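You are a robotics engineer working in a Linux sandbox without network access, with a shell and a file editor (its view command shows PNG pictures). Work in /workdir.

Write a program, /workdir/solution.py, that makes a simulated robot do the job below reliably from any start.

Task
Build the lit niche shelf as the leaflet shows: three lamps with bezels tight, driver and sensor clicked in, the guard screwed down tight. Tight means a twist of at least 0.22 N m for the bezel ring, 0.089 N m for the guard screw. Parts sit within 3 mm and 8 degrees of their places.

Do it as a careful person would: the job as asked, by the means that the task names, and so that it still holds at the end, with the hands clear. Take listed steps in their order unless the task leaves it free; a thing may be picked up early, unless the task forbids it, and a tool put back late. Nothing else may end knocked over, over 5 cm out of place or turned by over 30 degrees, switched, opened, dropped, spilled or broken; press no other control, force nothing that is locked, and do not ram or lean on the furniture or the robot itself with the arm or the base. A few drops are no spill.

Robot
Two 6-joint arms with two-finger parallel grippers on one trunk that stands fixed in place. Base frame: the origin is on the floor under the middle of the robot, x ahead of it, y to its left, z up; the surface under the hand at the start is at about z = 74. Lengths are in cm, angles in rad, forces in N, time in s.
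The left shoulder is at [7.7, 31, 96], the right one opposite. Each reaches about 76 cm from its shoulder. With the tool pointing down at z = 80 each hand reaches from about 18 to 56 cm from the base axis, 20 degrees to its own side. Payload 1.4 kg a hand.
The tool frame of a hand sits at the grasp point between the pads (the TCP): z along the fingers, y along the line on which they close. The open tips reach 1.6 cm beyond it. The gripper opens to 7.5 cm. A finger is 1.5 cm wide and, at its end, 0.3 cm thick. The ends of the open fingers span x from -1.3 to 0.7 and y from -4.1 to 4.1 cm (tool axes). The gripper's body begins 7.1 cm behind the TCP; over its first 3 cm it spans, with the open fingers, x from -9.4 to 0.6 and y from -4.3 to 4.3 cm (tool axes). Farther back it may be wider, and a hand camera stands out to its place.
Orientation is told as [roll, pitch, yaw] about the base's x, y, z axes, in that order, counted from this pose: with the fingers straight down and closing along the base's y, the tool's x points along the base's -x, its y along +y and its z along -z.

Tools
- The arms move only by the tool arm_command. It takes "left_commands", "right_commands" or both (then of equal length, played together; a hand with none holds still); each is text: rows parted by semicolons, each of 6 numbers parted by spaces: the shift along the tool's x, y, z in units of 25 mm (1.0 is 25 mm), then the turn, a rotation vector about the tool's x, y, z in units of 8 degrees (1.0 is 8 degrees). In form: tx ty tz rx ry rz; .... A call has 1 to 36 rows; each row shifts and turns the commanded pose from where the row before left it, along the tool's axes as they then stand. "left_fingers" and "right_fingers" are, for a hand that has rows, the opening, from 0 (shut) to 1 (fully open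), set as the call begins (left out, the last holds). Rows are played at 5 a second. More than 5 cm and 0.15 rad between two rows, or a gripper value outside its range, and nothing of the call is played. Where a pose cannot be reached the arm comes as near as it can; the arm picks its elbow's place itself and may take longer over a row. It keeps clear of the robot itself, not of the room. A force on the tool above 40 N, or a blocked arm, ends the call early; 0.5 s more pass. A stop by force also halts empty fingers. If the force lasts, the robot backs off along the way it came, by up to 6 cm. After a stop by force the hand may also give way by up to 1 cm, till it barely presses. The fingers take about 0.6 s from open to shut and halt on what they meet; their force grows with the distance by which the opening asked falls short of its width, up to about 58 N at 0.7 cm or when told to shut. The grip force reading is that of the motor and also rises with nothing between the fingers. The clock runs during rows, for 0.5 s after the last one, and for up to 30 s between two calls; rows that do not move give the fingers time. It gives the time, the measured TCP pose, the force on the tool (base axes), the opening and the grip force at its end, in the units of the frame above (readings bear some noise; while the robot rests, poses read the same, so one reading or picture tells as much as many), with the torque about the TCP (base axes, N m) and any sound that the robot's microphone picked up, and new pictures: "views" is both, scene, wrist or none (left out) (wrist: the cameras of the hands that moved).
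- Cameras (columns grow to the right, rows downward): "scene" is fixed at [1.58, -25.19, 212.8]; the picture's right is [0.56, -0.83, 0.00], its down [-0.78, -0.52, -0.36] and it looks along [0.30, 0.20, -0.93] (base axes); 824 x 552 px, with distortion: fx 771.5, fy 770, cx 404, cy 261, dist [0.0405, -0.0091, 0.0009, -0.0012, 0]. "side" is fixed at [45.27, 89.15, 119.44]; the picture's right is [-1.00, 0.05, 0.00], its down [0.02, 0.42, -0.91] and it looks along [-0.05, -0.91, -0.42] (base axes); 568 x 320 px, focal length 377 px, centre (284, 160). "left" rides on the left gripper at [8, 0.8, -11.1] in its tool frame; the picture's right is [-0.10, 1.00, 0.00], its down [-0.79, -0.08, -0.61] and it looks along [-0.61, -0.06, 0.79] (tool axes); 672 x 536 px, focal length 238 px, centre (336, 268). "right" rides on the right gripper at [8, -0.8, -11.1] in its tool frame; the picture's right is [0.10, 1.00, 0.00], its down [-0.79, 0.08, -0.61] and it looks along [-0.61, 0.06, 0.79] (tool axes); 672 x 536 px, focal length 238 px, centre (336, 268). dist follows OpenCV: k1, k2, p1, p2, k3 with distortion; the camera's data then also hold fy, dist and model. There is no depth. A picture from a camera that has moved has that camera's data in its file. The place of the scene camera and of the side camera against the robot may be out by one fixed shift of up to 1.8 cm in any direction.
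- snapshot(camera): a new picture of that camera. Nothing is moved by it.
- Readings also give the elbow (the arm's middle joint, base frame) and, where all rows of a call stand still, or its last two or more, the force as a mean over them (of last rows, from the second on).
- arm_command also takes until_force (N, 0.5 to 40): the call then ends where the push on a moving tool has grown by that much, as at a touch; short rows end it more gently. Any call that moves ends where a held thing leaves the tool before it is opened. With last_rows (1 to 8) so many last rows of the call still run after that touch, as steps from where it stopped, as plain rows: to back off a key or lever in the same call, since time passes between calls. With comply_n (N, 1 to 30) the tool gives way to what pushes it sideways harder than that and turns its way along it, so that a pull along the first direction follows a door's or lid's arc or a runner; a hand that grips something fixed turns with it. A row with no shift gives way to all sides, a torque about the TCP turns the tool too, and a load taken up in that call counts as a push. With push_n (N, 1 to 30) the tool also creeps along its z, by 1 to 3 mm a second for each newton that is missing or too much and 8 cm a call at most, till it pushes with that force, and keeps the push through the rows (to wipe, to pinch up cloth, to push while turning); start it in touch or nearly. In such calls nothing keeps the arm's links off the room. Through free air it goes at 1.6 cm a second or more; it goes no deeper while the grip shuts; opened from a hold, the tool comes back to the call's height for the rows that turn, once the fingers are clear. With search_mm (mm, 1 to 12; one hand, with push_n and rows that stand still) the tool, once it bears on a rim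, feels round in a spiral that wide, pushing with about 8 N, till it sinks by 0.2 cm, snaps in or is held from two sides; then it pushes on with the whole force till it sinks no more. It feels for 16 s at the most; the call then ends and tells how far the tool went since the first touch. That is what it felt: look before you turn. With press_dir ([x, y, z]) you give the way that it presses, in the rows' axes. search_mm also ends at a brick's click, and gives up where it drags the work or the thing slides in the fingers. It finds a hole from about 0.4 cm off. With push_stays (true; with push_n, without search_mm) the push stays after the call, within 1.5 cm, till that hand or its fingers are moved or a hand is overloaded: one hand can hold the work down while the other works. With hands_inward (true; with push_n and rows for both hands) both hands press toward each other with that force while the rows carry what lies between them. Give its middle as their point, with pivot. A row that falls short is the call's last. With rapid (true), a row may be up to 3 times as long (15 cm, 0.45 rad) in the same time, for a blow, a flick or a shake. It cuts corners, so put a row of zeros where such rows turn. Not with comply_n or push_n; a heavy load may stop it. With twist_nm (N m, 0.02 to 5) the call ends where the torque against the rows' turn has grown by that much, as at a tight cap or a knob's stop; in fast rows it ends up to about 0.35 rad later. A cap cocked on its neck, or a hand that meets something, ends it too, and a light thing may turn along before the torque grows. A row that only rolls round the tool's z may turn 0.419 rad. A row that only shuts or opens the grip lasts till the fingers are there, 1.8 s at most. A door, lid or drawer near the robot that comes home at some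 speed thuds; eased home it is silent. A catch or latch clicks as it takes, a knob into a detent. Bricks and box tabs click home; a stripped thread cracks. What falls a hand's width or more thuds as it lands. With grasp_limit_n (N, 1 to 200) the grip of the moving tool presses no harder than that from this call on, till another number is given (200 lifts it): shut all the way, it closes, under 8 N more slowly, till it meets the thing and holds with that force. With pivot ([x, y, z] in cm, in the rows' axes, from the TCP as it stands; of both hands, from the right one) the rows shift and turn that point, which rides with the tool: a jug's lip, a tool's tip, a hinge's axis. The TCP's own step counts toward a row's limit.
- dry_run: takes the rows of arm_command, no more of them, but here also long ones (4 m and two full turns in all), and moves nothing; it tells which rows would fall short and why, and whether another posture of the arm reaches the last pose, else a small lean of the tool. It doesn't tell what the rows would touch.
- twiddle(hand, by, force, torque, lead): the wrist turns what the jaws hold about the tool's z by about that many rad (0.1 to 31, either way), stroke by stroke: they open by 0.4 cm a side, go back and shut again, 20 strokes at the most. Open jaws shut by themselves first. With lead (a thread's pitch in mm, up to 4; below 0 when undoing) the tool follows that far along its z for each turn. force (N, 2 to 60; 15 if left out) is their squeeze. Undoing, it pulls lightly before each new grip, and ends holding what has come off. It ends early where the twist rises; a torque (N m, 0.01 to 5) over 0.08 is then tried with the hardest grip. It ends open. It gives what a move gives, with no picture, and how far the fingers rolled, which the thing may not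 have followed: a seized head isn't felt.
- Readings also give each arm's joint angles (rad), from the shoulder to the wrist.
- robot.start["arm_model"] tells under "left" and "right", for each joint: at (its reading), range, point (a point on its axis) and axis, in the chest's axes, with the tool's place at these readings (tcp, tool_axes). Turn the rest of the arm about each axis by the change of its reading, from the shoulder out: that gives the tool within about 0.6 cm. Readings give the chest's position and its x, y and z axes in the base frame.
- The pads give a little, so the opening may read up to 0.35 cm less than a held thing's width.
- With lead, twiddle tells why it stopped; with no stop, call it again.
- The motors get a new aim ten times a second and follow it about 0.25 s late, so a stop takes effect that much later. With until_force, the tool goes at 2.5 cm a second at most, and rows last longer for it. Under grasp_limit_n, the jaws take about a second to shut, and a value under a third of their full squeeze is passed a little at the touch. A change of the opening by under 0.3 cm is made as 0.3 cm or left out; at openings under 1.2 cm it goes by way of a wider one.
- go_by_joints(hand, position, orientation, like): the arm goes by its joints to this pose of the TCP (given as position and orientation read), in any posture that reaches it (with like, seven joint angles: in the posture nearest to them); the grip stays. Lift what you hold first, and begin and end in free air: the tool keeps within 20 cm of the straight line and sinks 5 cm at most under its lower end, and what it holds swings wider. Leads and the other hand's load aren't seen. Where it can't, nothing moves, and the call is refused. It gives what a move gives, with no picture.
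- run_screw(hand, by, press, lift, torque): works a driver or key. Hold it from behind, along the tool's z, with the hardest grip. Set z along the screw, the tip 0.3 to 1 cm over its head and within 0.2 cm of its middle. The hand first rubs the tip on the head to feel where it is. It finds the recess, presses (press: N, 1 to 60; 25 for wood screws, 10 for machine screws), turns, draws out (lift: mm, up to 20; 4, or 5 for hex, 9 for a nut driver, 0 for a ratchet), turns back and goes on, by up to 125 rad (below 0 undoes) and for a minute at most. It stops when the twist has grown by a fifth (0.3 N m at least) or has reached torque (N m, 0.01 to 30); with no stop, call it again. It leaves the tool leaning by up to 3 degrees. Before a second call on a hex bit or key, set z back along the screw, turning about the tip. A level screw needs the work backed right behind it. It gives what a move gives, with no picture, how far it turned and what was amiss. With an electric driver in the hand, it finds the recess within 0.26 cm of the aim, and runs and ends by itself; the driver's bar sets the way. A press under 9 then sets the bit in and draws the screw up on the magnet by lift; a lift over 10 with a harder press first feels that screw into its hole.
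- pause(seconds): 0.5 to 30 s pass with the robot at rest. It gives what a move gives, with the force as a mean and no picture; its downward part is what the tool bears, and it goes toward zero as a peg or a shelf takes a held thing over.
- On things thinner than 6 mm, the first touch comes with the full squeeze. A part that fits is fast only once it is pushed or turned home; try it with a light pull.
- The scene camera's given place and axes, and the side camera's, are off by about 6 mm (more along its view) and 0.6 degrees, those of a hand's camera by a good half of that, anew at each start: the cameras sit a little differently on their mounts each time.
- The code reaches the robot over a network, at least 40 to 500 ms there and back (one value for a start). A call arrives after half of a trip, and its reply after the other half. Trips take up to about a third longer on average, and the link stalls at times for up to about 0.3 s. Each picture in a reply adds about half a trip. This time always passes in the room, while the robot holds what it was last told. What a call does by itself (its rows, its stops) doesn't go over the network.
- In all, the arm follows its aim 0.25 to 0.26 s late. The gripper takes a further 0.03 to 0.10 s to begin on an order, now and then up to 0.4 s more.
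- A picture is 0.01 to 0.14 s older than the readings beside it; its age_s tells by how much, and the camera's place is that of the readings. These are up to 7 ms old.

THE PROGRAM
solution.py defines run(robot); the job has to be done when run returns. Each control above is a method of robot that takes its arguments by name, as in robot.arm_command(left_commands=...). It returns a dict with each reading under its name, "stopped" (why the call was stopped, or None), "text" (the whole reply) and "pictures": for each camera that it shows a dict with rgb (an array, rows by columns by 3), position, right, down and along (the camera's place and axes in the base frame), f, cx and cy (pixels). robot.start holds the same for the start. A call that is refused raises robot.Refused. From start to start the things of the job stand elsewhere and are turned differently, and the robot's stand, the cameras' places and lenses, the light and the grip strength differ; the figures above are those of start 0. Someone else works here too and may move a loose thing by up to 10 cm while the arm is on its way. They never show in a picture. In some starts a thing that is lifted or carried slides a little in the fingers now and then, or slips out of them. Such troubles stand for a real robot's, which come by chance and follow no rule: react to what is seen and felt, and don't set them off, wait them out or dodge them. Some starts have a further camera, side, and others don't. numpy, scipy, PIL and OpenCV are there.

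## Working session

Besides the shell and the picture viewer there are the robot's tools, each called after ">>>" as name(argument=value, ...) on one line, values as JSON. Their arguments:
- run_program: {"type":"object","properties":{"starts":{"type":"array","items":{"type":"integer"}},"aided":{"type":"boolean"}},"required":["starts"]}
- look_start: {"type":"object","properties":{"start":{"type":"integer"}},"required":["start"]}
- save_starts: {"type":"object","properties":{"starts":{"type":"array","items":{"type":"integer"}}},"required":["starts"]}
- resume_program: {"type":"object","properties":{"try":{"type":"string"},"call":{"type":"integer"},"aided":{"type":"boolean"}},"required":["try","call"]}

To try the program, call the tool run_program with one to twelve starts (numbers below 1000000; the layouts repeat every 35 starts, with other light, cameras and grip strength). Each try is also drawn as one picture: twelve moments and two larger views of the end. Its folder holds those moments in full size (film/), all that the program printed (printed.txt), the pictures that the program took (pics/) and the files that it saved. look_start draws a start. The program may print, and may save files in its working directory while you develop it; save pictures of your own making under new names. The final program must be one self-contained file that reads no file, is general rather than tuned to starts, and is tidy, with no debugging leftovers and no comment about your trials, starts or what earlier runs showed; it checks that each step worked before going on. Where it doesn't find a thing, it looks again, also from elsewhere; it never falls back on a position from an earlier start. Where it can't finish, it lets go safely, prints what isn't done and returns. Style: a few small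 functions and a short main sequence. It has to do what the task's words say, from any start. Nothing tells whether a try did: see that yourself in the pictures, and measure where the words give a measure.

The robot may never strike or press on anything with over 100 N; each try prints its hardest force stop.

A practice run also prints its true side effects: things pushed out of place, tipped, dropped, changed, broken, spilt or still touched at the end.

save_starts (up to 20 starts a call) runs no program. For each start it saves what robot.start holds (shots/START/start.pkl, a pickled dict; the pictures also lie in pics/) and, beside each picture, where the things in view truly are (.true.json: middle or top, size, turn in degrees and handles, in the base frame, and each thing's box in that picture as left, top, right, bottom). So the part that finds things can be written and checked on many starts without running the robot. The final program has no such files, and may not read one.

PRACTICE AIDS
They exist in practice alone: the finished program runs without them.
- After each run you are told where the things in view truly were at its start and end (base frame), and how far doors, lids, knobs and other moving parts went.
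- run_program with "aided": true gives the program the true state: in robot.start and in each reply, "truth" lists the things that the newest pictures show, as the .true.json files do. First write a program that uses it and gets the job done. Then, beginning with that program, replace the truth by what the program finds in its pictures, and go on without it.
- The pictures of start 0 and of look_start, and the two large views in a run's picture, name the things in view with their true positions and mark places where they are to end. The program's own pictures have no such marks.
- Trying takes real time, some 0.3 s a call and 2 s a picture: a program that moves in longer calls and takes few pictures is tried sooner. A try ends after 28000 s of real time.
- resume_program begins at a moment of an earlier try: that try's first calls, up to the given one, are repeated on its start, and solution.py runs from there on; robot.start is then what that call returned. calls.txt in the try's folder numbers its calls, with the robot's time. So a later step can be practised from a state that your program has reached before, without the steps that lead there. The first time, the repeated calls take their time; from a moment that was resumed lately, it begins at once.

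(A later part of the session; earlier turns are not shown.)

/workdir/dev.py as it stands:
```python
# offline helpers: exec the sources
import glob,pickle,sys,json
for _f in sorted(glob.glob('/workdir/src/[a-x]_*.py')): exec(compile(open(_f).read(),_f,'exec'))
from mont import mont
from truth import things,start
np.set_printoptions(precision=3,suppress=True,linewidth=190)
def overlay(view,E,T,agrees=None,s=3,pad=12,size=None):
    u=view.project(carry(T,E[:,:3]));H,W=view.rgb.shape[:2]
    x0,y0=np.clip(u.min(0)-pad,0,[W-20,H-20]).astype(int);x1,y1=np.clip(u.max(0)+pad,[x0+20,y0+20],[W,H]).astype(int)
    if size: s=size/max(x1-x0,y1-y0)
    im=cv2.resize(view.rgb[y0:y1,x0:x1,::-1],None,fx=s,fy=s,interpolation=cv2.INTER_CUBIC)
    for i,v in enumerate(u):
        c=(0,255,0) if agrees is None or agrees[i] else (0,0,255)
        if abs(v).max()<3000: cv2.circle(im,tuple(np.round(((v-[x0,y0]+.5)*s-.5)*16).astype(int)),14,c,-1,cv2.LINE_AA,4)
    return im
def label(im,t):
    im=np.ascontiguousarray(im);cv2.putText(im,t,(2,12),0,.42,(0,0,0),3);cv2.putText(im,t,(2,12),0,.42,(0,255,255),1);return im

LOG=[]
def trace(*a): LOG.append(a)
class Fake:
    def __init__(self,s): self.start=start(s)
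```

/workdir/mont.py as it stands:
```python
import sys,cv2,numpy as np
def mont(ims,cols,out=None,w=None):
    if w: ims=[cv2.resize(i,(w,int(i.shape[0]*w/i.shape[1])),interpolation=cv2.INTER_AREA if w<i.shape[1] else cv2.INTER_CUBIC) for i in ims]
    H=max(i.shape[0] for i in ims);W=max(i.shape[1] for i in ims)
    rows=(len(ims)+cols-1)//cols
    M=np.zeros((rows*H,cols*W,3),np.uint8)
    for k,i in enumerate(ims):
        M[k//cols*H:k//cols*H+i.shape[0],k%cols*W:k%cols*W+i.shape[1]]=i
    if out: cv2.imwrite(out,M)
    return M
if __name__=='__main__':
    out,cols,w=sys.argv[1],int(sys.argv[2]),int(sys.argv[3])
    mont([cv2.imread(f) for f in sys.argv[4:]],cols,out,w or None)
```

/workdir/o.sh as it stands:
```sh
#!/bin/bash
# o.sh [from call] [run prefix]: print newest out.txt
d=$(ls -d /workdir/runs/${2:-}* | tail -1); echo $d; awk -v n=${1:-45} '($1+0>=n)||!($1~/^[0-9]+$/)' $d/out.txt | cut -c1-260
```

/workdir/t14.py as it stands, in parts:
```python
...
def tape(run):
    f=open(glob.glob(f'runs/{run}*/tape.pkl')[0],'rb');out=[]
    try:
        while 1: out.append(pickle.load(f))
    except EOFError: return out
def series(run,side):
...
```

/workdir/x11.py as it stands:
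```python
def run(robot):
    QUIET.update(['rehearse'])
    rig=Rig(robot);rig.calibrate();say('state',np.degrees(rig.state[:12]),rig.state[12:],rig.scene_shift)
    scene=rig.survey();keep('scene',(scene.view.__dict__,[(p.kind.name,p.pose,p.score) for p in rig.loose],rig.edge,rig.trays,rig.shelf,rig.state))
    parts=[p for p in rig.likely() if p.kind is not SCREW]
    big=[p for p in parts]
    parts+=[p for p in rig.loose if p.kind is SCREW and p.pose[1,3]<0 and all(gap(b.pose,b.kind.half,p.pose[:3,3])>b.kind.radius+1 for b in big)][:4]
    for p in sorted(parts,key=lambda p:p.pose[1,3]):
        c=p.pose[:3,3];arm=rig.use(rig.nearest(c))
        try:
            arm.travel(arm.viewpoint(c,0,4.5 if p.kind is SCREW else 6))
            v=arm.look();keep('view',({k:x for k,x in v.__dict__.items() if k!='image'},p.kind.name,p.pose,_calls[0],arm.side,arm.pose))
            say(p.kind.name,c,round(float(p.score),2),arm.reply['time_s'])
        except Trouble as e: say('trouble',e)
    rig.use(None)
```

>>> run_program(starts=[2,3,5,7,8,11,13,15,20,22,24,31], aided=true)

```text
start 2: the program ran to its end; ended at 100 s after 56 calls; force stops 0; side effects: none; picture: runs/030_start2/film.png
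truly, at the start (base frame, cm): niche shelf middle [43.2, 0.5, 75.4], turned -4.0 degrees; lamp housing middle [32.4, 44.2, 76.2], turned -90.0 degrees; light module middle [42.2, 44.1, 76.2], turned -90.0 degrees; diffuser middle [59.5, 43.6, 74.6], turned 178.0 degrees; lamp housing middle [32.4, 35.2, 76.2], turned -90.0 degrees; light module middle [42.1, 35.1, 76.2], turned -90.0 degrees; diffuser middle [52.2, 35.5, 75.5], turned -61.0 degrees; lamp housing middle [32.3, 26.2, 76.2], turned -90.0 degrees; light module middle [43.2, 23.2, 76.1], turned 98.0 degrees; diffuser middle [57.4, 25.8, 75.1], turned 126.0 degrees; driver guard middle [46.1, -22.8, 75.5], turned -90.0 degrees; bezel ring middle [32.5, -14.5, 76.0], turned 100.0 degrees; bezel ring middle [31.0, -26.0, 76.0], turned -90.0 degrees; bezel ring middle [26.8, -39.7, 75.7], turned 9.0 degrees; plug-in driver middle [39.0, -20.8, 76.6], turned -90.0 degrees; touch sensor middle [42.2, -37.8, 76.0], turned -22.0 degrees
truly, at the end (base frame, cm): niche shelf middle [43.2, 0.5, 75.4], turned -4.0 degrees; lamp housing middle [32.4, 44.2, 76.2], turned -90.0 degrees; light module middle [42.2, 44.1, 76.2], turned -90.0 degrees; diffuser middle [59.5, 43.6, 74.6], turned 178.0 degrees; lamp housing middle [32.4, 35.2, 76.2], turned -90.0 degrees; light module middle [42.1, 35.1, 76.2], turned -90.0 degrees; diffuser middle [52.2, 35.5, 75.5], turned -61.0 degrees; lamp housing middle [32.3, 26.2, 76.2], turned -90.0 degrees; light module middle [43.2, 23.2, 76.1], turned 98.0 degrees; diffuser middle [57.4, 25.8, 75.1], turned 126.0 degrees; driver guard middle [46.1, -22.8, 75.5], turned -90.0 degrees; bezel ring middle [32.5, -14.5, 76.0], turned 100.0 degrees; bezel ring middle [31.0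, -26.0, 76.0], turned -90.0 degrees; bezel ring middle [26.8, -39.7, 75.7], turned 9.0 degrees; plug-in driver middle [39.0, -20.8, 76.6], turned -90.0 degrees; touch sensor middle [42.2, -37.8, 76.0], turned -22.0 degrees

start 3: the program ran to its end; ended at 129 s after 60 calls; force stops 0; side effects: none; picture: runs/030_start3/film.png
truly, at the start (base frame, cm): niche shelf middle [43.4, 1.5, 75.4], turned -2.0 degrees; lamp housing middle [20.3, 42.2, 75.8], turned 110.0 degrees; light module middle [37.4, 39.0, 76.2], turned 83.0 degrees; diffuser middle [50.1, 39.1, 75.5], turned 66.0 degrees; lamp housing middle [27.5, 31.0, 76.2], turned -90.0 degrees; light module middle [37.2, 31.0, 76.2], turned -90.0 degrees; diffuser middle [45.2, 31.0, 75.5], turned -90.0 degrees; lamp housing middle [27.5, 22.0, 76.2], turned -90.0 degrees; light module middle [37.2, 18.0, 75.9], turned -12.0 degrees; diffuser middle [58.3, 19.6, 74.6], turned 152.0 degrees; driver guard middle [41.1, -27.8, 75.5], turned -90.0 degrees; bezel ring middle [26.8, -15.7, 75.6], turned 66.0 degrees; bezel ring middle [26.0, -31.0, 76.0], turned -90.0 degrees; bezel ring middle [22.3, -41.0, 76.0], turned -104.0 degrees; plug-in driver middle [34.0, -25.8, 76.6], turned -90.0 degrees; touch sensor middle [49.6, -44.6, 75.1], turned 135.0 degrees
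truly, at the end (base frame, cm): niche shelf middle [43.4, 1.5, 75.4], turned -2.0 degrees; lamp housing middle [20.3, 42.2, 75.8], turned 110.0 degrees; light module middle [37.4, 39.0, 76.2], turned 83.0 degrees; diffuser middle [50.1, 39.1, 75.5], turned 66.0 degrees; lamp housing middle [27.5, 31.0, 76.2], turned -90.0 degrees; light module middle [37.2, 31.0, 76.2], turned -90.0 degrees; diffuser middle [45.2, 31.0, 75.5], turned -90.0 degrees; lamp housing middle [27.5, 22.0, 76.2], turned -90.0 degrees; light module middle [37.2, 18.0, 75.9], turned -12.0 degrees; diffuser middle [58.3, 19.6, 74.6], turned 152.0 degrees; driver guard middle [41.1, -27.8, 75.5], turned -90.0 degrees; bezel ring middle [26.8, -15.7, 75.6], turned 66.0 degrees; bezel ring middle [26.0, -31.0, 76.0], turned -90.0 degrees; bezel ring middle [22.3, -41.0, 76.0], turned -104.0 degrees; plug-in driver middle [34.0, -25.8, 76.6], turned -90.0 degrees; touch sensor middle [49.6, -44.6, 75.1], turned 135.0 degrees

start 5: the program ran to its end; ended at 126 s after 62 calls; force stops 0; side effects: none; picture: runs/030_start5/film.png
truly, at the start (base frame, cm): niche shelf middle [58.1, -3.7, 75.4], turned -171.0 degrees; lamp housing middle [40.8, 39.7, 76.2], turned -86.0 degrees; light module middle [55.2, 43.3, 76.1], turned 122.0 degrees; diffuser middle [75.5, 28.8, 74.6], turned -18.0 degrees; lamp housing middle [41.4, 30.7, 76.2], turned -86.0 degrees; light module middle [51.2, 31.4, 76.2], turned -86.0 degrees; diffuser middle [59.1, 32.0, 75.5], turned -86.0 degrees; lamp housing middle [42.1, 21.8, 76.2], turned -86.0 degrees; light module middle [51.8, 22.5, 76.2], turned -86.0 degrees; diffuser middle [66.2, 17.4, 74.6], turned -51.0 degrees; driver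 guard middle [56.3, -27.7, 75.5], turned -90.0 degrees; bezel ring middle [41.1, -22.0, 76.0], turned -90.0 degrees; bezel ring middle [41.2, -31.0, 76.0], turned -90.0 degrees; bezel ring middle [36.5, -44.0, 75.7], turned 21.0 degrees; plug-in driver middle [49.1, -25.7, 76.6], turned -90.0 degrees; touch sensor middle [47.8, -42.1, 76.0], turned 51.0 degrees
truly, at the end (base frame, cm): niche shelf middle [58.1, -3.7, 75.4], turned -171.0 degrees; lamp housing middle [40.8, 39.7, 76.2], turned -86.0 degrees; light module middle [55.2, 43.3, 76.1], turned 122.0 degrees; diffuser middle [75.5, 28.8, 74.6], turned -18.0 degrees; lamp housing middle [41.4, 30.7, 76.2], turned -86.0 degrees; light module middle [51.2, 31.4, 76.2], turned -86.0 degrees; diffuser middle [59.1, 32.0, 75.5], turned -86.0 degrees; lamp housing middle [42.1, 21.8, 76.2], turned -86.0 degrees; light module middle [51.8, 22.5, 76.2], turned -86.0 degrees; diffuser middle [66.2, 17.4, 74.6], turned -51.0 degrees; driver guard middle [56.3, -27.7, 75.5], turned -90.0 degrees; bezel ring middle [41.1, -22.0, 76.0], turned -90.0 degrees; bezel ring middle [41.2, -31.0, 76.0], turned -90.0 degrees; bezel ring middle [36.5, -44.0, 75.7], turned 21.0 degrees; plug-in driver middle [49.1, -25.7, 76.6], turned -90.0 degrees; touch sensor middle [47.8, -42.1, 76.0], turned 51.0 degrees

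start 7: the program ran to its end; ended at 114 s after 60 calls; force stops 0; side effects: none; picture: runs/030_start7/film.png
truly, at the start (base frame, cm): niche shelf middle [44.6, 12.7, 75.4], turned 10.0 degrees; lamp housing middle [36.5, 48.3, 76.2], turned -88.0 degrees; light module middle [46.2, 48.7, 76.2], turned -88.0 degrees; diffuser middle [58.1, 49.9, 75.5], turned -122.0 degrees; lamp housing middle [36.8, 39.4, 76.2], turned -88.0 degrees; light module middle [46.5, 39.7, 76.2], turned -88.0 degrees; diffuser middle [54.5, 39.9, 75.5], turned -88.0 degrees; lamp housing middle [37.1, 30.4, 76.2], turned -88.0 degrees; light module middle [45.8, 26.8, 75.8], turned 179.0 degrees; diffuser middle [66.6, 34.4, 74.6], turned 46.0 degrees; driver guard middle [51.1, -17.8, 75.5], turned -90.0 degrees; bezel ring middle [36.0, -12.0, 76.0], turned -90.0 degrees; bezel ring middle [36.5, -22.4, 76.0], turned -90.0 degrees; bezel ring middle [34.2, -31.5, 76.0], turned 80.0 degrees; plug-in driver middle [44.0, -15.8, 76.6], turned -90.0 degrees; touch sensor middle [44.8, -38.5, 75.1], turned 165.0 degrees
truly, at the end (base frame, cm): niche shelf middle [44.6, 12.7, 75.4], turned 10.0 degrees; lamp housing middle [36.5, 48.3, 76.2], turned -88.0 degrees; light module middle [46.2, 48.7, 76.2], turned -88.0 degrees; diffuser middle [58.1, 49.9, 75.5], turned -122.0 degrees; lamp housing middle [36.8, 39.4, 76.2], turned -88.0 degrees; light module middle [46.5, 39.7, 76.2], turned -88.0 degrees; diffuser middle [54.5, 39.9, 75.5], turned -88.0 degrees; lamp housing middle [37.1, 30.4, 76.2], turned -88.0 degrees; light module middle [45.8, 26.8, 75.8], turned 179.0 degrees; diffuser middle [66.6, 34.4, 74.6], turned 46.0 degrees; driver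 guard middle [51.1, -17.8, 75.5], turned -90.0 degrees; bezel ring middle [36.0, -12.0, 76.0], turned -90.0 degrees; bezel ring middle [36.5, -22.4, 76.0], turned -90.0 degrees; bezel ring middle [34.2, -31.5, 76.0], turned 80.0 degrees; plug-in driver middle [44.0, -15.8, 76.6], turned -90.0 degrees; touch sensor middle [44.8, -38.5, 75.1], turned 165.0 degrees

start 8: the program ran to its end; ended at 122 s after 62 calls; force stops 0; side effects: none; picture: runs/030_start8/film.png
truly, at the start (base frame, cm): niche shelf middle [45.8, -0.8, 75.4], turned -89.0 degrees; lamp housing middle [32.0, 44.4, 76.1], turned -117.0 degrees; light module middle [47.8, 44.1, 75.8], turned -171.0 degrees; diffuser middle [55.2, 40.0, 75.5], turned -90.0 degrees; lamp housing middle [37.5, 31.0, 76.2], turned -90.0 degrees; light module middle [56.5, 33.3, 76.1], turned 100.0 degrees; diffuser middle [53.7, 24.6, 75.5], turned -103.0 degrees; lamp housing middle [37.5, 22.0, 76.2], turned -90.0 degrees; light module middle [59.3, 14.2, 75.2], turned -146.0 degrees; diffuser middle [67.7, 21.9, 74.6], turned 164.0 degrees; driver guard middle [51.1, -33.8, 75.5], turned 97.0 degrees; bezel ring middle [60.3, -15.3, 75.1], turned 116.0 degrees; bezel ring middle [36.0, -31.0, 76.0], turned -90.0 degrees; bezel ring middle [34.0, -44.2, 75.9], turned -29.0 degrees; plug-in driver middle [44.0, -25.8, 76.6], turned -90.0 degrees; touch sensor middle [33.1, -37.1, 76.0], turned -36.0 degrees
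truly, at the end (base frame, cm): niche shelf middle [45.8, -0.8, 75.4], turned -89.0 degrees; lamp housing middle [32.0, 44.4, 76.1], turned -117.0 degrees; light module middle [47.8, 44.1, 75.8], turned -171.0 degrees; diffuser middle [55.2, 40.0, 75.5], turned -90.0 degrees; lamp housing middle [37.5, 31.0, 76.2], turned -90.0 degrees; light module middle [56.5, 33.3, 76.1], turned 100.0 degrees; diffuser middle [53.7, 24.6, 75.5], turned -103.0 degrees; lamp housing middle [37.5, 22.0, 76.2], turned -90.0 degrees; light module middle [59.3, 14.2, 75.2], turned -146.0 degrees; diffuser middle [67.7, 21.9, 74.6], turned 164.0 degrees; driver guard middle [51.1, -33.8, 75.5], turned 97.0 degrees; bezel ring middle [60.3, -15.3, 75.1], turned 116.0 degrees; bezel ring middle [36.0, -31.0, 76.0], turned -90.0 degrees; bezel ring middle [34.0, -44.2, 75.9], turned -29.0 degrees; plug-in driver middle [44.0, -25.8, 76.6], turned -90.0 degrees; touch sensor middle [33.1, -37.1, 76.0], turned -36.0 degrees

start 11: the program ran to its end; ended at 118 s after 60 calls; force stops 0; side effects: none; picture: runs/030_start11/film.png
truly, at the start (base frame, cm): niche shelf middle [56.2, 0.5, 75.4], turned 28.0 degrees; lamp housing middle [42.9, 39.4, 76.2], turned -90.0 degrees; light module middle [52.7, 39.4, 76.2], turned -90.0 degrees; diffuser middle [65.1, 38.9, 75.5], turned -89.0 degrees; lamp housing middle [43.0, 30.4, 76.2], turned -90.0 degrees; light module middle [52.7, 30.4, 76.2], turned -90.0 degrees; diffuser middle [60.7, 30.4, 75.5], turned -90.0 degrees; lamp housing middle [43.0, 21.4, 76.2], turned -90.0 degrees; light module middle [52.7, 21.4, 76.2], turned -90.0 degrees; diffuser middle [63.5, 23.4, 75.5], turned -67.0 degrees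; driver guard middle [56.8, -24.3, 75.5], turned 89.0 degrees; bezel ring middle [41.4, -21.1, 76.0], turned -93.0 degrees; bezel ring middle [42.3, -29.9, 76.0], turned 91.0 degrees; bezel ring middle [40.2, -43.5, 75.9], turned 36.0 degrees; plug-in driver middle [49.2, -25.3, 76.6], turned -93.0 degrees; touch sensor middle [49.6, -42.5, 76.0], turned 3.0 degrees
truly, at the end (base frame, cm): niche shelf middle [56.2, 0.5, 75.4], turned 28.0 degrees; lamp housing middle [42.9, 39.4, 76.2], turned -90.0 degrees; light module middle [52.7, 39.4, 76.2], turned -90.0 degrees; diffuser middle [65.1, 38.9, 75.5], turned -89.0 degrees; lamp housing middle [43.0, 30.4, 76.2], turned -90.0 degrees; light module middle [52.7, 30.4, 76.2], turned -90.0 degrees; diffuser middle [60.7, 30.4, 75.5], turned -90.0 degrees; lamp housing middle [43.0, 21.4, 76.2], turned -90.0 degrees; light module middle [52.7, 21.4, 76.2], turned -90.0 degrees; diffuser middle [63.5, 23.4, 75.5], turned -67.0 degrees; driver guard middle [56.8, -24.3, 75.5], turned 89.0 degrees; bezel ring middle [41.4, -21.1, 76.0], turned -93.0 degrees; bezel ring middle [42.3, -29.9, 76.0], turned 91.0 degrees; bezel ring middle [40.2, -43.5, 75.9], turned 36.0 degrees; plug-in driver middle [49.2, -25.3, 76.6], turned -93.0 degrees; touch sensor middle [49.6, -42.5, 76.0], turned 3.0 degrees

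start 13: the program ran to its end; ended at 134 s after 60 calls; force stops 0; side effects: none; picture: runs/030_start13/film.png
truly, at the start (base frame, cm): niche shelf middle [41.2, 2.7, 75.4], turned -160.0 degrees; lamp housing middle [32.5, 45.0, 76.2], turned -90.0 degrees; light module middle [40.9, 49.2, 75.5], turned 75.0 degrees; diffuser middle [50.2, 45.0, 75.5], turned -90.0 degrees; lamp housing middle [32.5, 36.0, 76.2], turned -90.0 degrees; light module middle [40.6, 33.2, 76.1], turned -147.0 degrees; diffuser middle [52.2, 35.6, 75.5], turned -9.0 degrees; lamp housing middle [32.5, 27.0, 76.2], turned -90.0 degrees; light module middle [42.2, 27.0, 76.2], turned -90.0 degrees; diffuser middle [64.4, 30.9, 74.6], turned -92.0 degrees; driver guard middle [46.1, -22.8, 75.5], turned -90.0 degrees; bezel ring middle [31.0, -17.0, 76.0], turned -90.0 degrees; bezel ring middle [31.0, -26.0, 76.0], turned -90.0 degrees; bezel ring middle [27.6, -35.2, 76.0], turned -13.0 degrees; plug-in driver middle [38.4, -24.2, 76.6], turned -107.0 degrees; touch sensor middle [25.6, -24.2, 75.1], turned -6.0 degrees
truly, at the end (base frame, cm): niche shelf middle [41.2, 2.7, 75.4], turned -160.0 degrees; lamp housing middle [32.5, 45.0, 76.2], turned -90.0 degrees; light module middle [40.9, 49.2, 75.5], turned 75.0 degrees; diffuser middle [50.2, 45.0, 75.5], turned -90.0 degrees; lamp housing middle [32.5, 36.0, 76.2], turned -90.0 degrees; light module middle [40.6, 33.2, 76.1], turned -147.0 degrees; diffuser middle [52.2, 35.6, 75.5], turned -9.0 degrees; lamp housing middle [32.5, 27.0, 76.2], turned -90.0 degrees; light module middle [42.2, 27.0, 76.2], turned -90.0 degrees; diffuser middle [64.4, 30.9, 74.6], turned -92.0 degrees; driver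 guard middle [46.1, -22.8, 75.5], turned -90.0 degrees; bezel ring middle [31.0, -17.0, 76.0], turned -90.0 degrees; bezel ring middle [31.0, -26.0, 76.0], turned -90.0 degrees; bezel ring middle [27.6, -35.2, 76.0], turned -13.0 degrees; plug-in driver middle [38.4, -24.2, 76.6], turned -107.0 degrees; touch sensor middle [25.6, -24.2, 75.1], turned -6.0 degrees

start 15: the program ran to its end; ended at 117 s after 62 calls; force stops 0; side effects: none; picture: runs/030_start15/film.png
truly, at the start (base frame, cm): niche shelf middle [52.6, -4.4, 75.4], turned 7.0 degrees; lamp housing middle [31.4, 43.1, 76.0], turned -56.0 degrees; light module middle [46.3, 42.9, 76.1], turned -144.0 degrees; diffuser middle [55.7, 40.3, 75.5], turned -93.0 degrees; lamp housing middle [37.5, 32.2, 76.2], turned -93.0 degrees; light module middle [36.7, 23.3, 76.1], turned 176.0 degrees; diffuser middle [57.4, 33.1, 75.5], turned -111.0 degrees; lamp housing middle [60.6, 13.2, 75.3], turned 145.0 degrees; light module middle [43.2, 23.8, 76.1], turned -130.0 degrees; diffuser middle [70.1, 25.8, 74.6], turned -75.0 degrees; driver guard middle [51.1, -27.8, 75.5], turned -90.0 degrees; bezel ring middle [36.0, -22.0, 76.0], turned -90.0 degrees; bezel ring middle [36.0, -31.0, 76.0], turned -90.0 degrees; bezel ring middle [36.0, -40.0, 76.0], turned -90.0 degrees; plug-in driver middle [44.0, -25.8, 76.6], turned -90.0 degrees; touch sensor middle [41.9, -40.5, 76.0], turned -176.0 degrees
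truly, at the end (base frame, cm): niche shelf middle [52.6, -4.4, 75.4], turned 7.0 degrees; lamp housing middle [31.4, 43.1, 76.0], turned -56.0 degrees; light module middle [46.3, 42.9, 76.1], turned -144.0 degrees; diffuser middle [55.7, 40.3, 75.5], turned -93.0 degrees; lamp housing middle [37.5, 32.2, 76.2], turned -93.0 degrees; light module middle [36.7, 23.3, 76.1], turned 176.0 degrees; diffuser middle [57.4, 33.1, 75.5], turned -111.0 degrees; lamp housing middle [60.6, 13.2, 75.3], turned 145.0 degrees; light module middle [43.2, 23.8, 76.1], turned -130.0 degrees; diffuser middle [70.1, 25.8, 74.6], turned -75.0 degrees; driver guard middle [51.1, -27.8, 75.5], turned -90.0 degrees; bezel ring middle [36.0, -22.0, 76.0], turned -90.0 degrees; bezel ring middle [36.0, -31.0, 76.0], turned -90.0 degrees; bezel ring middle [36.0, -40.0, 76.0], turned -90.0 degrees; plug-in driver middle [44.0, -25.8, 76.6], turned -90.0 degrees; touch sensor middle [41.9, -40.5, 76.0], turned -176.0 degrees

start 20: the program ran to its end; ended at 114 s after 55 calls; force stops 1, the hardest at 40 N; side effects: none; picture: runs/030_start20/film.png
truly, at the start (base frame, cm): niche shelf middle [48.5, 9.6, 75.4], turned 0.0 degrees; lamp housing middle [30.9, 52.6, 76.0], turned -45.0 degrees; light module middle [46.1, 55.5, 75.2], turned 136.0 degrees; diffuser middle [59.7, 51.2, 75.5], turned -170.0 degrees; lamp housing middle [37.5, 41.0, 76.2], turned -90.0 degrees; light module middle [46.7, 37.6, 76.1], turned -7.0 degrees; diffuser middle [55.2, 41.0, 75.5], turned -90.0 degrees; lamp housing middle [37.5, 32.0, 76.2], turned -90.0 degrees; light module middle [50.8, 25.0, 75.2], turned 125.0 degrees; diffuser middle [71.8, 35.6, 74.6], turned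 -143.0 degrees; driver guard middle [52.1, -22.9, 75.5], turned 86.0 degrees; bezel ring middle [36.2, -5.0, 75.1], turned -163.0 degrees; bezel ring middle [36.0, -21.0, 76.0], turned -90.0 degrees; bezel ring middle [33.2, -32.5, 75.9], turned 15.0 degrees; plug-in driver middle [44.0, -15.8, 76.6], turned -90.0 degrees; touch sensor middle [57.1, -38.0, 75.1], turned -102.0 degrees
truly, at the end (base frame, cm): niche shelf middle [48.5, 9.6, 75.4], turned 0.0 degrees; lamp housing middle [30.9, 52.6, 76.0], turned -45.0 degrees; light module middle [46.1, 55.5, 75.2], turned 136.0 degrees; diffuser middle [59.7, 51.2, 75.5], turned -170.0 degrees; lamp housing middle [37.5, 41.0, 76.2], turned -90.0 degrees; light module middle [46.7, 37.6, 76.1], turned -7.0 degrees; diffuser middle [55.3, 41.2, 75.5], turned -90.0 degrees; lamp housing middle [37.5, 32.0, 76.2], turned -90.0 degrees; light module middle [50.8, 25.0, 75.2], turned 125.0 degrees; diffuser middle [71.8, 35.6, 74.6], turned -143.0 degrees; driver guard middle [52.1, -22.9, 75.5], turned 86.0 degrees; bezel ring middle [36.2, -5.0, 75.1], turned -163.0 degrees; bezel ring middle [36.0, -21.0, 76.0], turned -90.0 degrees; bezel ring middle [33.2, -32.5, 75.9], turned 15.0 degrees; plug-in driver middle [44.0, -15.8, 76.6], turned -90.0 degrees; touch sensor middle [57.1, -38.0, 75.1], turned -102.0 degrees

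start 22: the program ran to its end; ended at 122 s after 62 calls; force stops 0; side effects: none; picture: runs/030_start22/film.png
truly, at the start (base frame, cm): niche shelf middle [54.2, 0.5, 75.4], turned -164.0 degrees; lamp housing middle [42.5, 40.0, 76.2], turned -90.0 degrees; light module middle [52.2, 40.0, 76.2], turned -90.0 degrees; diffuser middle [80.1, 27.8, 74.6], turned 149.0 degrees; lamp housing middle [42.5, 31.0, 76.2], turned -90.0 degrees; light module middle [53.3, 27.1, 76.1], turned 114.0 degrees; diffuser middle [62.9, 32.3, 75.5], turned 2.0 degrees; lamp housing middle [42.5, 22.0, 76.2], turned -90.0 degrees; light module middle [54.0, 19.0, 76.1], turned 69.0 degrees; diffuser middle [63.9, 22.6, 75.5], turned -55.0 degrees; driver guard middle [56.1, -27.8, 75.5], turned -90.0 degrees; bezel ring middle [41.9, -22.9, 76.0], turned -157.0 degrees; bezel ring middle [41.0, -31.0, 76.0], turned -90.0 degrees; bezel ring middle [42.4, -44.5, 75.9], turned 121.0 degrees; plug-in driver middle [49.0, -25.8, 76.6], turned -90.0 degrees; touch sensor middle [51.7, -47.9, 75.1], turned -56.0 degrees
truly, at the end (base frame, cm): niche shelf middle [54.2, 0.5, 75.4], turned -164.0 degrees; lamp housing middle [42.5, 40.0, 76.2], turned -90.0 degrees; light module middle [52.2, 40.0, 76.2], turned -90.0 degrees; diffuser middle [80.1, 27.8, 74.6], turned 149.0 degrees; lamp housing middle [42.5, 31.0, 76.2], turned -90.0 degrees; light module middle [53.3, 27.1, 76.1], turned 114.0 degrees; diffuser middle [62.9, 32.3, 75.5], turned 2.0 degrees; lamp housing middle [42.5, 22.0, 76.2], turned -90.0 degrees; light module middle [54.0, 19.0, 76.1], turned 69.0 degrees; diffuser middle [63.9, 22.6, 75.5], turned -55.0 degrees; driver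 guard middle [56.1, -27.8, 75.5], turned -90.0 degrees; bezel ring middle [41.9, -22.9, 76.0], turned -157.0 degrees; bezel ring middle [41.0, -31.0, 76.0], turned -90.0 degrees; bezel ring middle [42.4, -44.5, 75.9], turned 121.0 degrees; plug-in driver middle [49.0, -25.8, 76.6], turned -90.0 degrees; touch sensor middle [51.7, -47.9, 75.1], turned -56.0 degrees

start 24: the program ran to its end; ended at 115 s after 60 calls; force stops 0; side effects: none; picture: runs/030_start24/film.png
truly, at the start (base frame, cm): niche shelf middle [54.1, 13.1, 75.4], turned 165.0 degrees; lamp housing middle [42.5, 50.0, 76.2], turned -90.0 degrees; light module middle [54.0, 55.3, 75.3], turned 89.0 degrees; diffuser middle [76.1, 46.8, 74.6], turned 143.0 degrees; lamp housing middle [42.5, 41.0, 76.2], turned -90.0 degrees; light module middle [58.7, 29.9, 76.1], turned -169.0 degrees; diffuser middle [58.0, 39.7, 75.5], turned -33.0 degrees; lamp housing middle [42.5, 32.0, 76.2], turned -90.0 degrees; light module middle [52.2, 32.0, 76.2], turned -90.0 degrees; diffuser middle [71.2, 37.9, 74.6], turned -89.0 degrees; driver guard middle [65.6, -4.1, 74.6], turned -179.0 degrees; bezel ring middle [49.8, -4.4, 75.1], turned 35.0 degrees; bezel ring middle [41.0, -21.0, 76.0], turned -90.0 degrees; bezel ring middle [42.5, -28.6, 76.0], turned 13.0 degrees; plug-in driver middle [49.0, -15.8, 76.6], turned -90.0 degrees; touch sensor middle [48.6, -31.4, 76.0], turned 159.0 degrees
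truly, at the end (base frame, cm): niche shelf middle [54.1, 13.1, 75.4], turned 165.0 degrees; lamp housing middle [42.5, 50.0, 76.2], turned -90.0 degrees; light module middle [54.0, 55.3, 75.3], turned 89.0 degrees; diffuser middle [76.1, 46.8, 74.6], turned 143.0 degrees; lamp housing middle [42.5, 41.0, 76.2], turned -90.0 degrees; light module middle [58.7, 29.9, 76.1], turned -169.0 degrees; diffuser middle [58.0, 39.7, 75.5], turned -33.0 degrees; lamp housing middle [42.5, 32.0, 76.2], turned -90.0 degrees; light module middle [52.2, 32.0, 76.2], turned -90.0 degrees; diffuser middle [71.2, 37.9, 74.6], turned -89.0 degrees; driver guard middle [65.6, -4.1, 74.6], turned -179.0 degrees; bezel ring middle [49.8, -4.4, 75.1], turned 35.0 degrees; bezel ring middle [41.0, -21.0, 76.0], turned -90.0 degrees; bezel ring middle [42.5, -28.6, 76.0], turned 13.0 degrees; plug-in driver middle [49.0, -15.8, 76.6], turned -90.0 degrees; touch sensor middle [48.6, -31.4, 76.0], turned 159.0 degrees

start 31: the program ran to its end; ended at 109 s after 62 calls; force stops 0; side effects: none; picture: runs/030_start31/film.png
truly, at the start (base frame, cm): niche shelf middle [52.3, 4.7, 75.4], turned -173.0 degrees; lamp housing middle [30.0, 50.3, 75.7], turned 51.0 degrees; light module middle [47.8, 49.3, 75.5], turned -123.0 degrees; diffuser middle [74.4, 35.4, 74.6], turned -43.0 degrees; lamp housing middle [37.5, 36.0, 76.2], turned -90.0 degrees; light module middle [50.9, 38.0, 76.1], turned -94.0 degrees; diffuser middle [59.5, 35.3, 75.5], turned -35.0 degrees; lamp housing middle [37.5, 27.0, 76.2], turned -90.0 degrees; light module middle [47.2, 27.0, 76.2], turned -90.0 degrees; diffuser middle [59.7, 21.5, 75.1], turned 123.0 degrees; driver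 guard middle [51.1, -22.8, 75.5], turned -90.0 degrees; bezel ring middle [36.0, -17.0, 76.0], turned -90.0 degrees; bezel ring middle [36.0, -26.0, 76.0], turned -90.0 degrees; bezel ring middle [32.5, -38.6, 75.7], turned 15.0 degrees; plug-in driver middle [44.0, -20.8, 76.6], turned -90.0 degrees; touch sensor middle [48.8, -36.9, 76.0], turned -168.0 degrees
truly, at the end (base frame, cm): niche shelf middle [52.3, 4.7, 75.4], turned -173.0 degrees; lamp housing middle [30.0, 50.3, 75.7], turned 51.0 degrees; light module middle [47.8, 49.3, 75.5], turned -123.0 degrees; diffuser middle [74.4, 35.4, 74.6], turned -43.0 degrees; lamp housing middle [37.5, 36.0, 76.2], turned -90.0 degrees; light module middle [50.9, 38.0, 76.1], turned -94.0 degrees; diffuser middle [59.5, 35.3, 75.5], turned -35.0 degrees; lamp housing middle [37.5, 27.0, 76.2], turned -90.0 degrees; light module middle [47.2, 27.0, 76.2], turned -90.0 degrees; diffuser middle [59.7, 21.5, 75.1], turned 123.0 degrees; driver guard middle [51.1, -22.8, 75.5], turned -90.0 degrees; bezel ring middle [36.0, -17.0, 76.0], turned -90.0 degrees; bezel ring middle [36.0, -26.0, 76.0], turned -90.0 degrees; bezel ring middle [32.5, -38.6, 75.7], turned 15.0 degrees; plug-in driver middle [44.0, -20.8, 76.6], turned -90.0 degrees; touch sensor middle [48.8, -36.9, 76.0], turned -168.0 degrees
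```

```bash
cd /workdir; ./o.sh 0 030_start20 | cut -c1-200; grep -h "camera\|state" runs/030*/out.txt | cut -c1-170
```

```text
/workdir/runs/030_start20
   0    camera left 0.9459459459459459 [ 0.78 -0.34 -0.48  0.   -0.   -0.  ]
   0    camera right 0.9527027027027027 [-0.08 -0.22 -0.18  0.    0.01 -0.  ]
   3    scene shelf 0.8780487804878049
   5    shelf 1.2 32 0.1
   5    shelf 3 317 0.93
   5    learn left [-16.95 -10.15  -4.01  -0.66  -7.79   2.07] [ 0.04 -0.03  0.04 -0.01 -0.09  0.  ]
   7    shelf 1.2 348 0.93
   7    learn left [ 2.2  -4.03  0.17 -0.24 -0.21  0.16] [ 0.49 -0.89  0.04 -0.16 -0.1   0.02]
   9    shelf 1.2 327 0.96
   9    learn left [-0.29  1.41  0.05  0.3  -0.39 -0.11] [ 0.01  0.38  0.18  0.18 -0.21 -0.01]
  13    shelf 1.2 152 0.42
  13    shelf 3 342 0.95
  13    learn right [-23.74 -17.34   6.53  -0.3    0.34  -3.02] [-0.7  -0.28  0.03 -0.07  0.24 -0.  ]
  15    shelf 1.2 361 0.92
  15    learn right [-0.83  0.56  0.61 -0.53  0.3   0.04] [-0.28  0.03  0.08 -0.2   0.09  0.01]
  17    shelf 1.2 346 0.96
  17    learn right [-0.78  1.29 -0.45 -0.16 -0.37 -0.06] [-0.07  0.21 -0.1  -0.   -0.12 -0.01]
  17    trays [np.float32(0.12005207), np.float32(0.14423718)]
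  17 state [-3.47  1.09 -0.01  6.93 -0.71 -0.33  2.1  -0.08  0.27 -0.36  0.35  3.18] [47.24 11.25  0.03] [-0.6   2.24 -0.  ]
  22 touch sensor [ 55.97 -36.46  76.2 ] 0.7 53.4
  24 guard screw [ 39.47 -32.59  75.4 ] 0.72 57.0
  26 guard screw [ 43.01 -27.28  75.4 ] 0.59 59.1
  28 driver guard [ 50.95 -21.41  76.2 ] 0.81 62.4
  30 bezel ring [ 34.67 -19.52  77.2 ] 0.75 65.7
  32 plug-in driver [ 42.56 -14.25  78.1 ] 0.81 68.2
  34 bezel ring [34.67 -3.32 76.3 ] 0.85 70.3
  38 light module [49.6  26.71 77.3 ] 0.9 81.3
  40 lamp housing [35.5  33.65 77.5 ] 0.88 84.4
  41    ! 89.3 left ['stops so far: 1', 'stopped in row 17 (left hand): the arm was blocked; the commanded pose is now the measured one']
  41 trouble the left arm was stopped
  42    ! 91.9 left ['stops so far: 1']
  43 light module [45.38 39.13 77.3 ] 0.92 91.9
  44    ! 94.4 left ['stops so far: 1']
  45 lamp housing [35.5  42.82 77.5 ] 0.9 94.4
  46    ! 98.1 left ['stops so far: 1']
  47 diffuser [53.95 42.85 76.1 ] 0.89 98.1
  48    ! 100.6 left ['stops so far: 2, the hardest at 40 N', 'stopped in row 8 (left hand): the force on the tool passed its limit at 40 N (the readings are from after the stop); the commanded pose i
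  48 trouble the left arm was stopped
  49    ! 104.7 left ['stops so far: 3, the hardest at 40 N', 'stopped in row 15 (left hand): the arm was blocked; the commanded pose is now the measured one']
  49 trouble the left arm was stopped
  50    ! 107.7 left ['stops so far: 3, the hardest at 40 N']
  51 light module [44.96 57.82 76.4 ] 0.5 107.7
  52    ! 110.7 left ['stops so far: 3, the hardest at 40 N']
  53 bezel ring [23.64 63.37 76.3 ] 0.56 110.7
  54    ! 113.0 left ['stops so far: 3, the hardest at 40 N']
   0    camera left 0.972972972972973 [ 0.09 -0.28 -0.55 -0.01  0.    0.  ]
   0    camera right 0.9527027027027027 [ 0.12  0.26 -0.4  -0.   -0.   -0.  ]
  17 state [-1.32  0.03 -0.13 -0.   -1.02  1.69  1.27 -0.19 -0.1  -1.87  2.62  2.96] [56.87  1.16  0.5 ] [-0.45  0.77 -0.  ]
   0    camera left 0.972972972972973 [-0.    0.33  0.48  0.    0.   -0.  ]
   0    camera right 0.9594594594594594 [-0.04  0.04 -0.   -0.    0.    0.  ]
  17 state [-0.01  0.07 -0.46 -0.34  2.62 -0.19  2.05 -0.34 -0.39 -3.4   1.82 -1.89] [41.88  3.29 -2.78] [ 1.05  0.39 -0.  ]
   0    camera left 0.972972972972973 [ 0.14 -0.24 -0.34  0.    0.   -0.  ]
   0    camera right 0.9256756756756757 [-0.12 -0.22  0.25  0.    0.01  0.  ]
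  17 state [ 0.34  0.09  0.15  0.2   0.4  -0.85 -0.45  0.28  0.33  2.43  0.58  0.18] [52.21 -4.71  0.12] [ 0.23  0.53 -0.  ]
   0    camera left 0.972972972972973 [ 0.02 -0.15  0.02  0.   -0.   -0.  ]
   0    camera right 0.972972972972973 [ 0.39 -0.31 -0.04  0.    0.01  0.  ]
  17 state [ 1.25  0.1   0.17  1.58  2.08 -3.4  -0.22  0.43  0.2   2.96  1.11  0.75] [42.16  0.26 -0.07] [-1.55  0.06  0.  ]
   0    camera left 0.9459459459459459 [ 0.78 -0.34 -0.48  0.   -0.   -0.  ]
   0    camera right 0.9527027027027027 [-0.08 -0.22 -0.18  0.    0.01 -0.  ]
  17 state [-3.47  1.09 -0.01  6.93 -0.71 -0.33  2.1  -0.08  0.27 -0.36  0.35  3.18] [47.24 11.25  0.03] [-0.6   2.24 -0.  ]
   0    camera left 0.972972972972973 [-0.09  0.02 -0.33  0.    0.   -0.  ]
   0    camera right 0.9256756756756757 [-0.03  0.24  0.06  0.    0.   -0.  ]
  17 state [ 0.41 -0.11 -0.03 -0.2   0.72 -0.31 -0.66  0.17  0.12  1.38 -0.63 -1.67] [54.12  0.37 -2.86] [-0.1   0.57 -0.  ]
   0    camera left 0.9459459459459459 [-0.08 -0.05  0.64  0.    0.01 -0.  ]
   0    camera right 0.9459459459459459 [-0.19 -0.11 -0.04  0.   -0.   -0.  ]
  17 state [ 0.74 -0.09 -0.1   0.36  2.56 -1.52  0.99  0.09 -0.02 -0.55  2.6   4.56] [54.03 13.61  2.89] [ 1.78  0.91 -0.  ]
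   0    camera left 0.9594594594594594 [ 0.4   0.34 -0.15  0.    0.   -0.  ]
   0    camera right 0.9121621621621622 [-0.37 -0.5   0.06  0.01  0.   -0.  ]
  17 state [-2.37  0.21 -0.12  0.89 -1.42  1.42  1.22 -0.25  0.06 -2.99  1.12  3.23] [44.14  2.34 -0.03] [ 0.67  1.56 -0.  ]
   0    camera left 0.9459459459459459 [-0.02  0.03 -0.43 -0.    0.    0.  ]
   0    camera right 0.9594594594594594 [ 0.37  0.33 -0.35  0.    0.    0.  ]
  17 state [ 0.2  -0.14 -0.14 -0.83  1.37 -0.79 -0.18  0.06 -0.02 -0.9  -0.25  1.48] [52.75  4.97 -3.03] [ 0.38 -0.11  0.  ]
   0    camera left 0.972972972972973 [ 0.19 -0.02 -0.25  0.    0.01 -0.  ]
   0    camera right 0.8851351351351351 [-0.08 -0.07  0.28  0.   -0.    0.  ]
  17 state [-0.54  0.21  0.24  2.77  1.35  1.64 -0.03 -0.13  0.04  0.46 -1.73 -3.05] [57.66 -3.18 -2.98] [-2.2   1.61 -0.  ]
   0    camera left 0.9594594594594594 [-0.47 -0.23  0.16  0.01  0.   -0.  ]
   0    camera right 0.9594594594594594 [ 0.06 -0.14 -0.18 -0.   -0.   -0.  ]
  17 state [ 1.64 -0.28 -0.21 -3.05  0.07 -1.65 -0.29  0.22 -0.    0.29  3.75 -0.05] [45.4  11.58  0.15] [-1.05  0.88 -0.  ]
   0    camera left 0.9527027027027027 [ 0.29  0.26  0.19 -0.    0.01 -0.  ]
   0    camera right 0.9527027027027027 [-0.19  0.06 -0.47  0.    0.   -0.  ]
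  17 state [ 0.65 -0.05  0.17  0.28  0.35  1.78 -1.01  0.3   0.16  3.07  0.89  3.5 ] [45.17 -1.36 -1.56] [-0.7 -1.4 -0. ]
```

```bash
cd /workdir; ls runs/030_start20/film; python3 - <<'E'
from t14 import *
T=tape('030_start20')
for n in (39,41,42,47,48,49):
    name,a,r=T[n];print(n,name,len(a.get('left_commands','').split(';')),r['left_position'],r['left_orientation'],r['left_joint angles'],r['left_contact_force'],r['left_ft_torque'],r['time_s'])
print(T[41][2]['text'][-500:])
E
python3 mont.py v/a.png 2 640 runs/030_start20/film/*{09,10}*
```

```text
00_0s.png
01_10s.png
02_18s.png
03_32s.png
04_47s.png
05_53s.png
06_59s.png
07_76s.png
08_89s.png
09_101s.png
10_108s.png
11_114s.png
39 arm_command 11 [38.72, 32.15, 83.66] [0.014, -0.133, 0.061] [-0.059, 0.387, 0.0, 1.936, 0.684, 1.585, 0.002] [1.1, -0.2, -0.8] [-0.04, 0.03, 0.0] 84.4
41 arm_command 17 [70.63, 33.59, 86.93] [0.009, -0.744, 0.061] [-0.052, 1.197, 0.0, 0.538, 0.665, 1.585, 0.007] [-12.8, -0.9, -1.1] [-0.01, -0.03, 0.01] 89.3
42 arm_command 10 [48.37, 37.74, 82.31] [0.019, -0.075, 0.169] [-0.173, 0.831, 0.0, 1.271, 0.965, 1.588, -0.003] [7.5, 1.7, -0.1] [-0.06, 0.06, -0.04] 91.9Traceback (most recent call last):
  File "<stdin>", line 4, in <module>
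KeyError: 'left_position'
```

View /workdir/v/a.png

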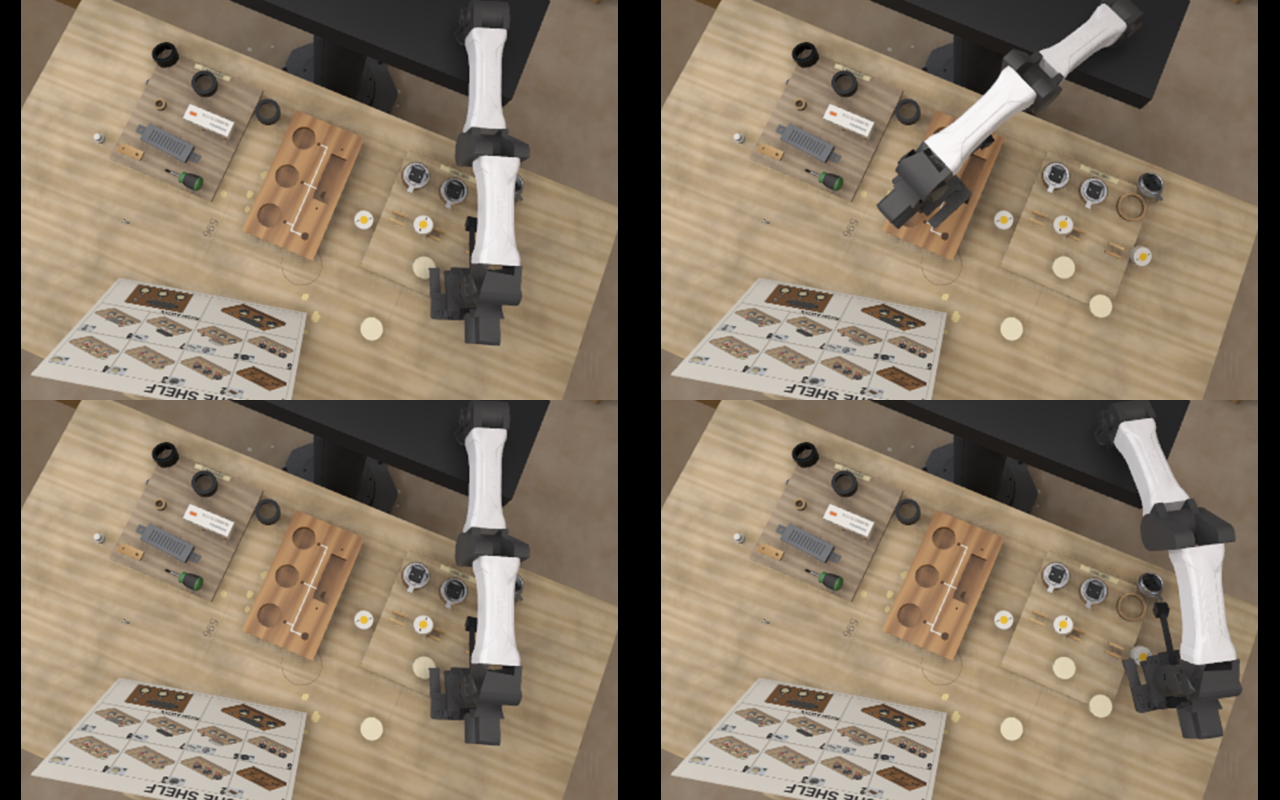

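```bash
cd /workdir; python3 - <<'E'
from t14 import *
np.set_printoptions(precision=3)
S=series('030_start20','left')
for n,c,q,qr,tau,C,T,r in S:
    if n<43: print(n,'lag',((c-q)*1000).round(),'q',q.round(2),'dx',((C-T)[:3,3]).round(2),r['left_contact_force'])
T=tape('030_start20')
for n in (41,46,48,49):
    name,a,r=T[n];print(n,r['left_position'],r['left_orientation'],r['left_joint angles'],r['left_contact_force'],r['left_ft_torque'],r['time_s'],r['stopped'])
print(T[41][1]['left_commands'].replace(';','\n'))
E
```

```text
1 lag [ 2. -2.  7. -3.  0.  3.] q [-0.88  0.14  1.92  1.09  1.57 -0.08] dx [-0.04 -0.13 -0.1 ] [0.8, 2.3, 1.2]
4 lag [-0.  3.  7. 20.  2. -2.] q [0.47 1.04 0.77 1.25 1.57 0.  ] dx [-0.59  0.36 -0.24] [-4.6, 1.8, -1.0]
6 lag [ 3. -8.  1. -5. -1. -1.] q [ 0.55  0.95  0.93  1.12  1.58 -0.67] dx [ 0.07 -0.21  0.33] [-5.6, 4.2, -1.2]
8 lag [-1. -4. -4.  5.  2.  3.] q [0.44 0.94 0.96 1.11 1.58 0.63] dx [0.06 0.03 0.28] [3.4, -1.9, -0.5]
10 lag [-12. -10.  -0.   1.  -1.  -8.] q [-0.86  0.14  1.94  0.93  1.59 -0.09] dx [-0.26  0.25  0.28] [0.9, 1.7, 0.5]
11 lag [-2. -2. -1.  0. -7.  4.] q [-0.88  0.14  1.92  1.08  1.58 -0.09] dx [ 0.1  -0.03  0.08] [2.3, 2.6, 0.0]
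37 lag [ 3.  2.  5. -2.  2. -3.] q [0.13 0.91 1.04 1.04 1.58 0.01] dx [-0.13 -0.09 -0.2 ] [-1.9, 0.5, -0.8]
39 lag [-4. -4.  2. -5. -2.  4.] q [-0.06  0.39  1.94  0.68  1.59  0.  ] dx [0.09 0.08 0.06] [1.1, -0.2, -0.8]
41 lag [ -2.  67. -45.  46.  -3.  -1.] q [-0.05  1.19  0.54  0.66  1.59  0.01] dx [-0.8   0.07 -3.05] [-12.8, -0.9, -1.1]
42 lag [  3. -15.  30. -15.  -0.   7.] q [-0.17  0.83  1.27  0.97  1.59 -0.  ] dx [-0.35 -0.24 -0.08] [7.5, 1.7, -0.1]
41 [70.63, 33.59, 86.93] [0.009, -0.744, 0.061] [-0.052, 1.197, 0.0, 0.538, 0.665, 1.585, 0.007] [-12.8, -0.9, -1.1] [-0.01, -0.03, 0.01] 89.3 stopped in row 17 (left hand): the arm was blocked; the commanded pose is now the measured one
46 [56.99, 40.84, 81.98] [0.019, -0.229, 0.208] [-0.204, 1.121, 0.0, 0.735, 1.058, 1.592, 0.003] [-3.2, -0.4, -2.0] [0.04, -0.04, 0.03] 98.1 None
48 [58.56, 48.95, 81.26] [0.002, -0.345, 0.349] [-0.346, 1.204, 0.0, 0.609, 0.983, 1.573, 0.003] [0.3, 0.1, -1.1] [-0.09, 0.06, -0.06] 100.6 stopped in row 8 (left hand): the force on the tool passed its limit at 40 N (the readings are from after the stop); the commanded pose is now the measured one
49 [33.24, 55.66, 83.86] [0.005, -0.185, 0.754] [-0.754, 0.497, 0.0, 1.761, 0.698, 1.576, 0.002] [2.1, 1.1, 0.4] [0.01, 0.0, 0.01] 104.7 stopped in row 15 (left hand): the arm was blocked; the commanded pose is now the measured one
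0.054234 -0.054066 0.015092 -0.007693 0.057666 0.061093
-1.184938 -0.007670 0.035719 0.001923 -0.280130 -0.004209
-1.146662 -0.008747 0.087787 0.002033 -0.279963 -0.004180
-1.103213 -0.009717 0.136036 0.002143 -0.279781 -0.004153
-1.054998 -0.010572 0.179971 0.002252 -0.279582 -0.004127
-1.002470 -0.011307 0.219140 0.002361 -0.279369 -0.004103
-0.946126 -0.011915 0.253138 0.002469 -0.279141 -0.004081
-0.886500 -0.012395 0.281609 0.002576 -0.278900 -0.004061
-0.824161 -0.012742 0.304255 0.002682 -0.278645 -0.004042
-0.759703 -0.012958 0.320833 0.002787 -0.278378 -0.004025
-0.693744 -0.013042 0.331159 0.002891 -0.278099 -0.004010
-0.626916 -0.012999 0.335114 0.002993 -0.277809 -0.003996
-0.559862 -0.012831 0.332639 0.003095 -0.277509 -0.003984
-0.493228 -0.012545 0.323743 0.003195 -0.277201 -0.003973
-0.427653 -0.012147 0.308495 0.003294 -0.276883 -0.003964
0.000000 0.000000 0.000000 0.000000 0.000000 0.000000
0.350097 -0.005271 0.589925 0.000002 -0.000372 -0.000005
```

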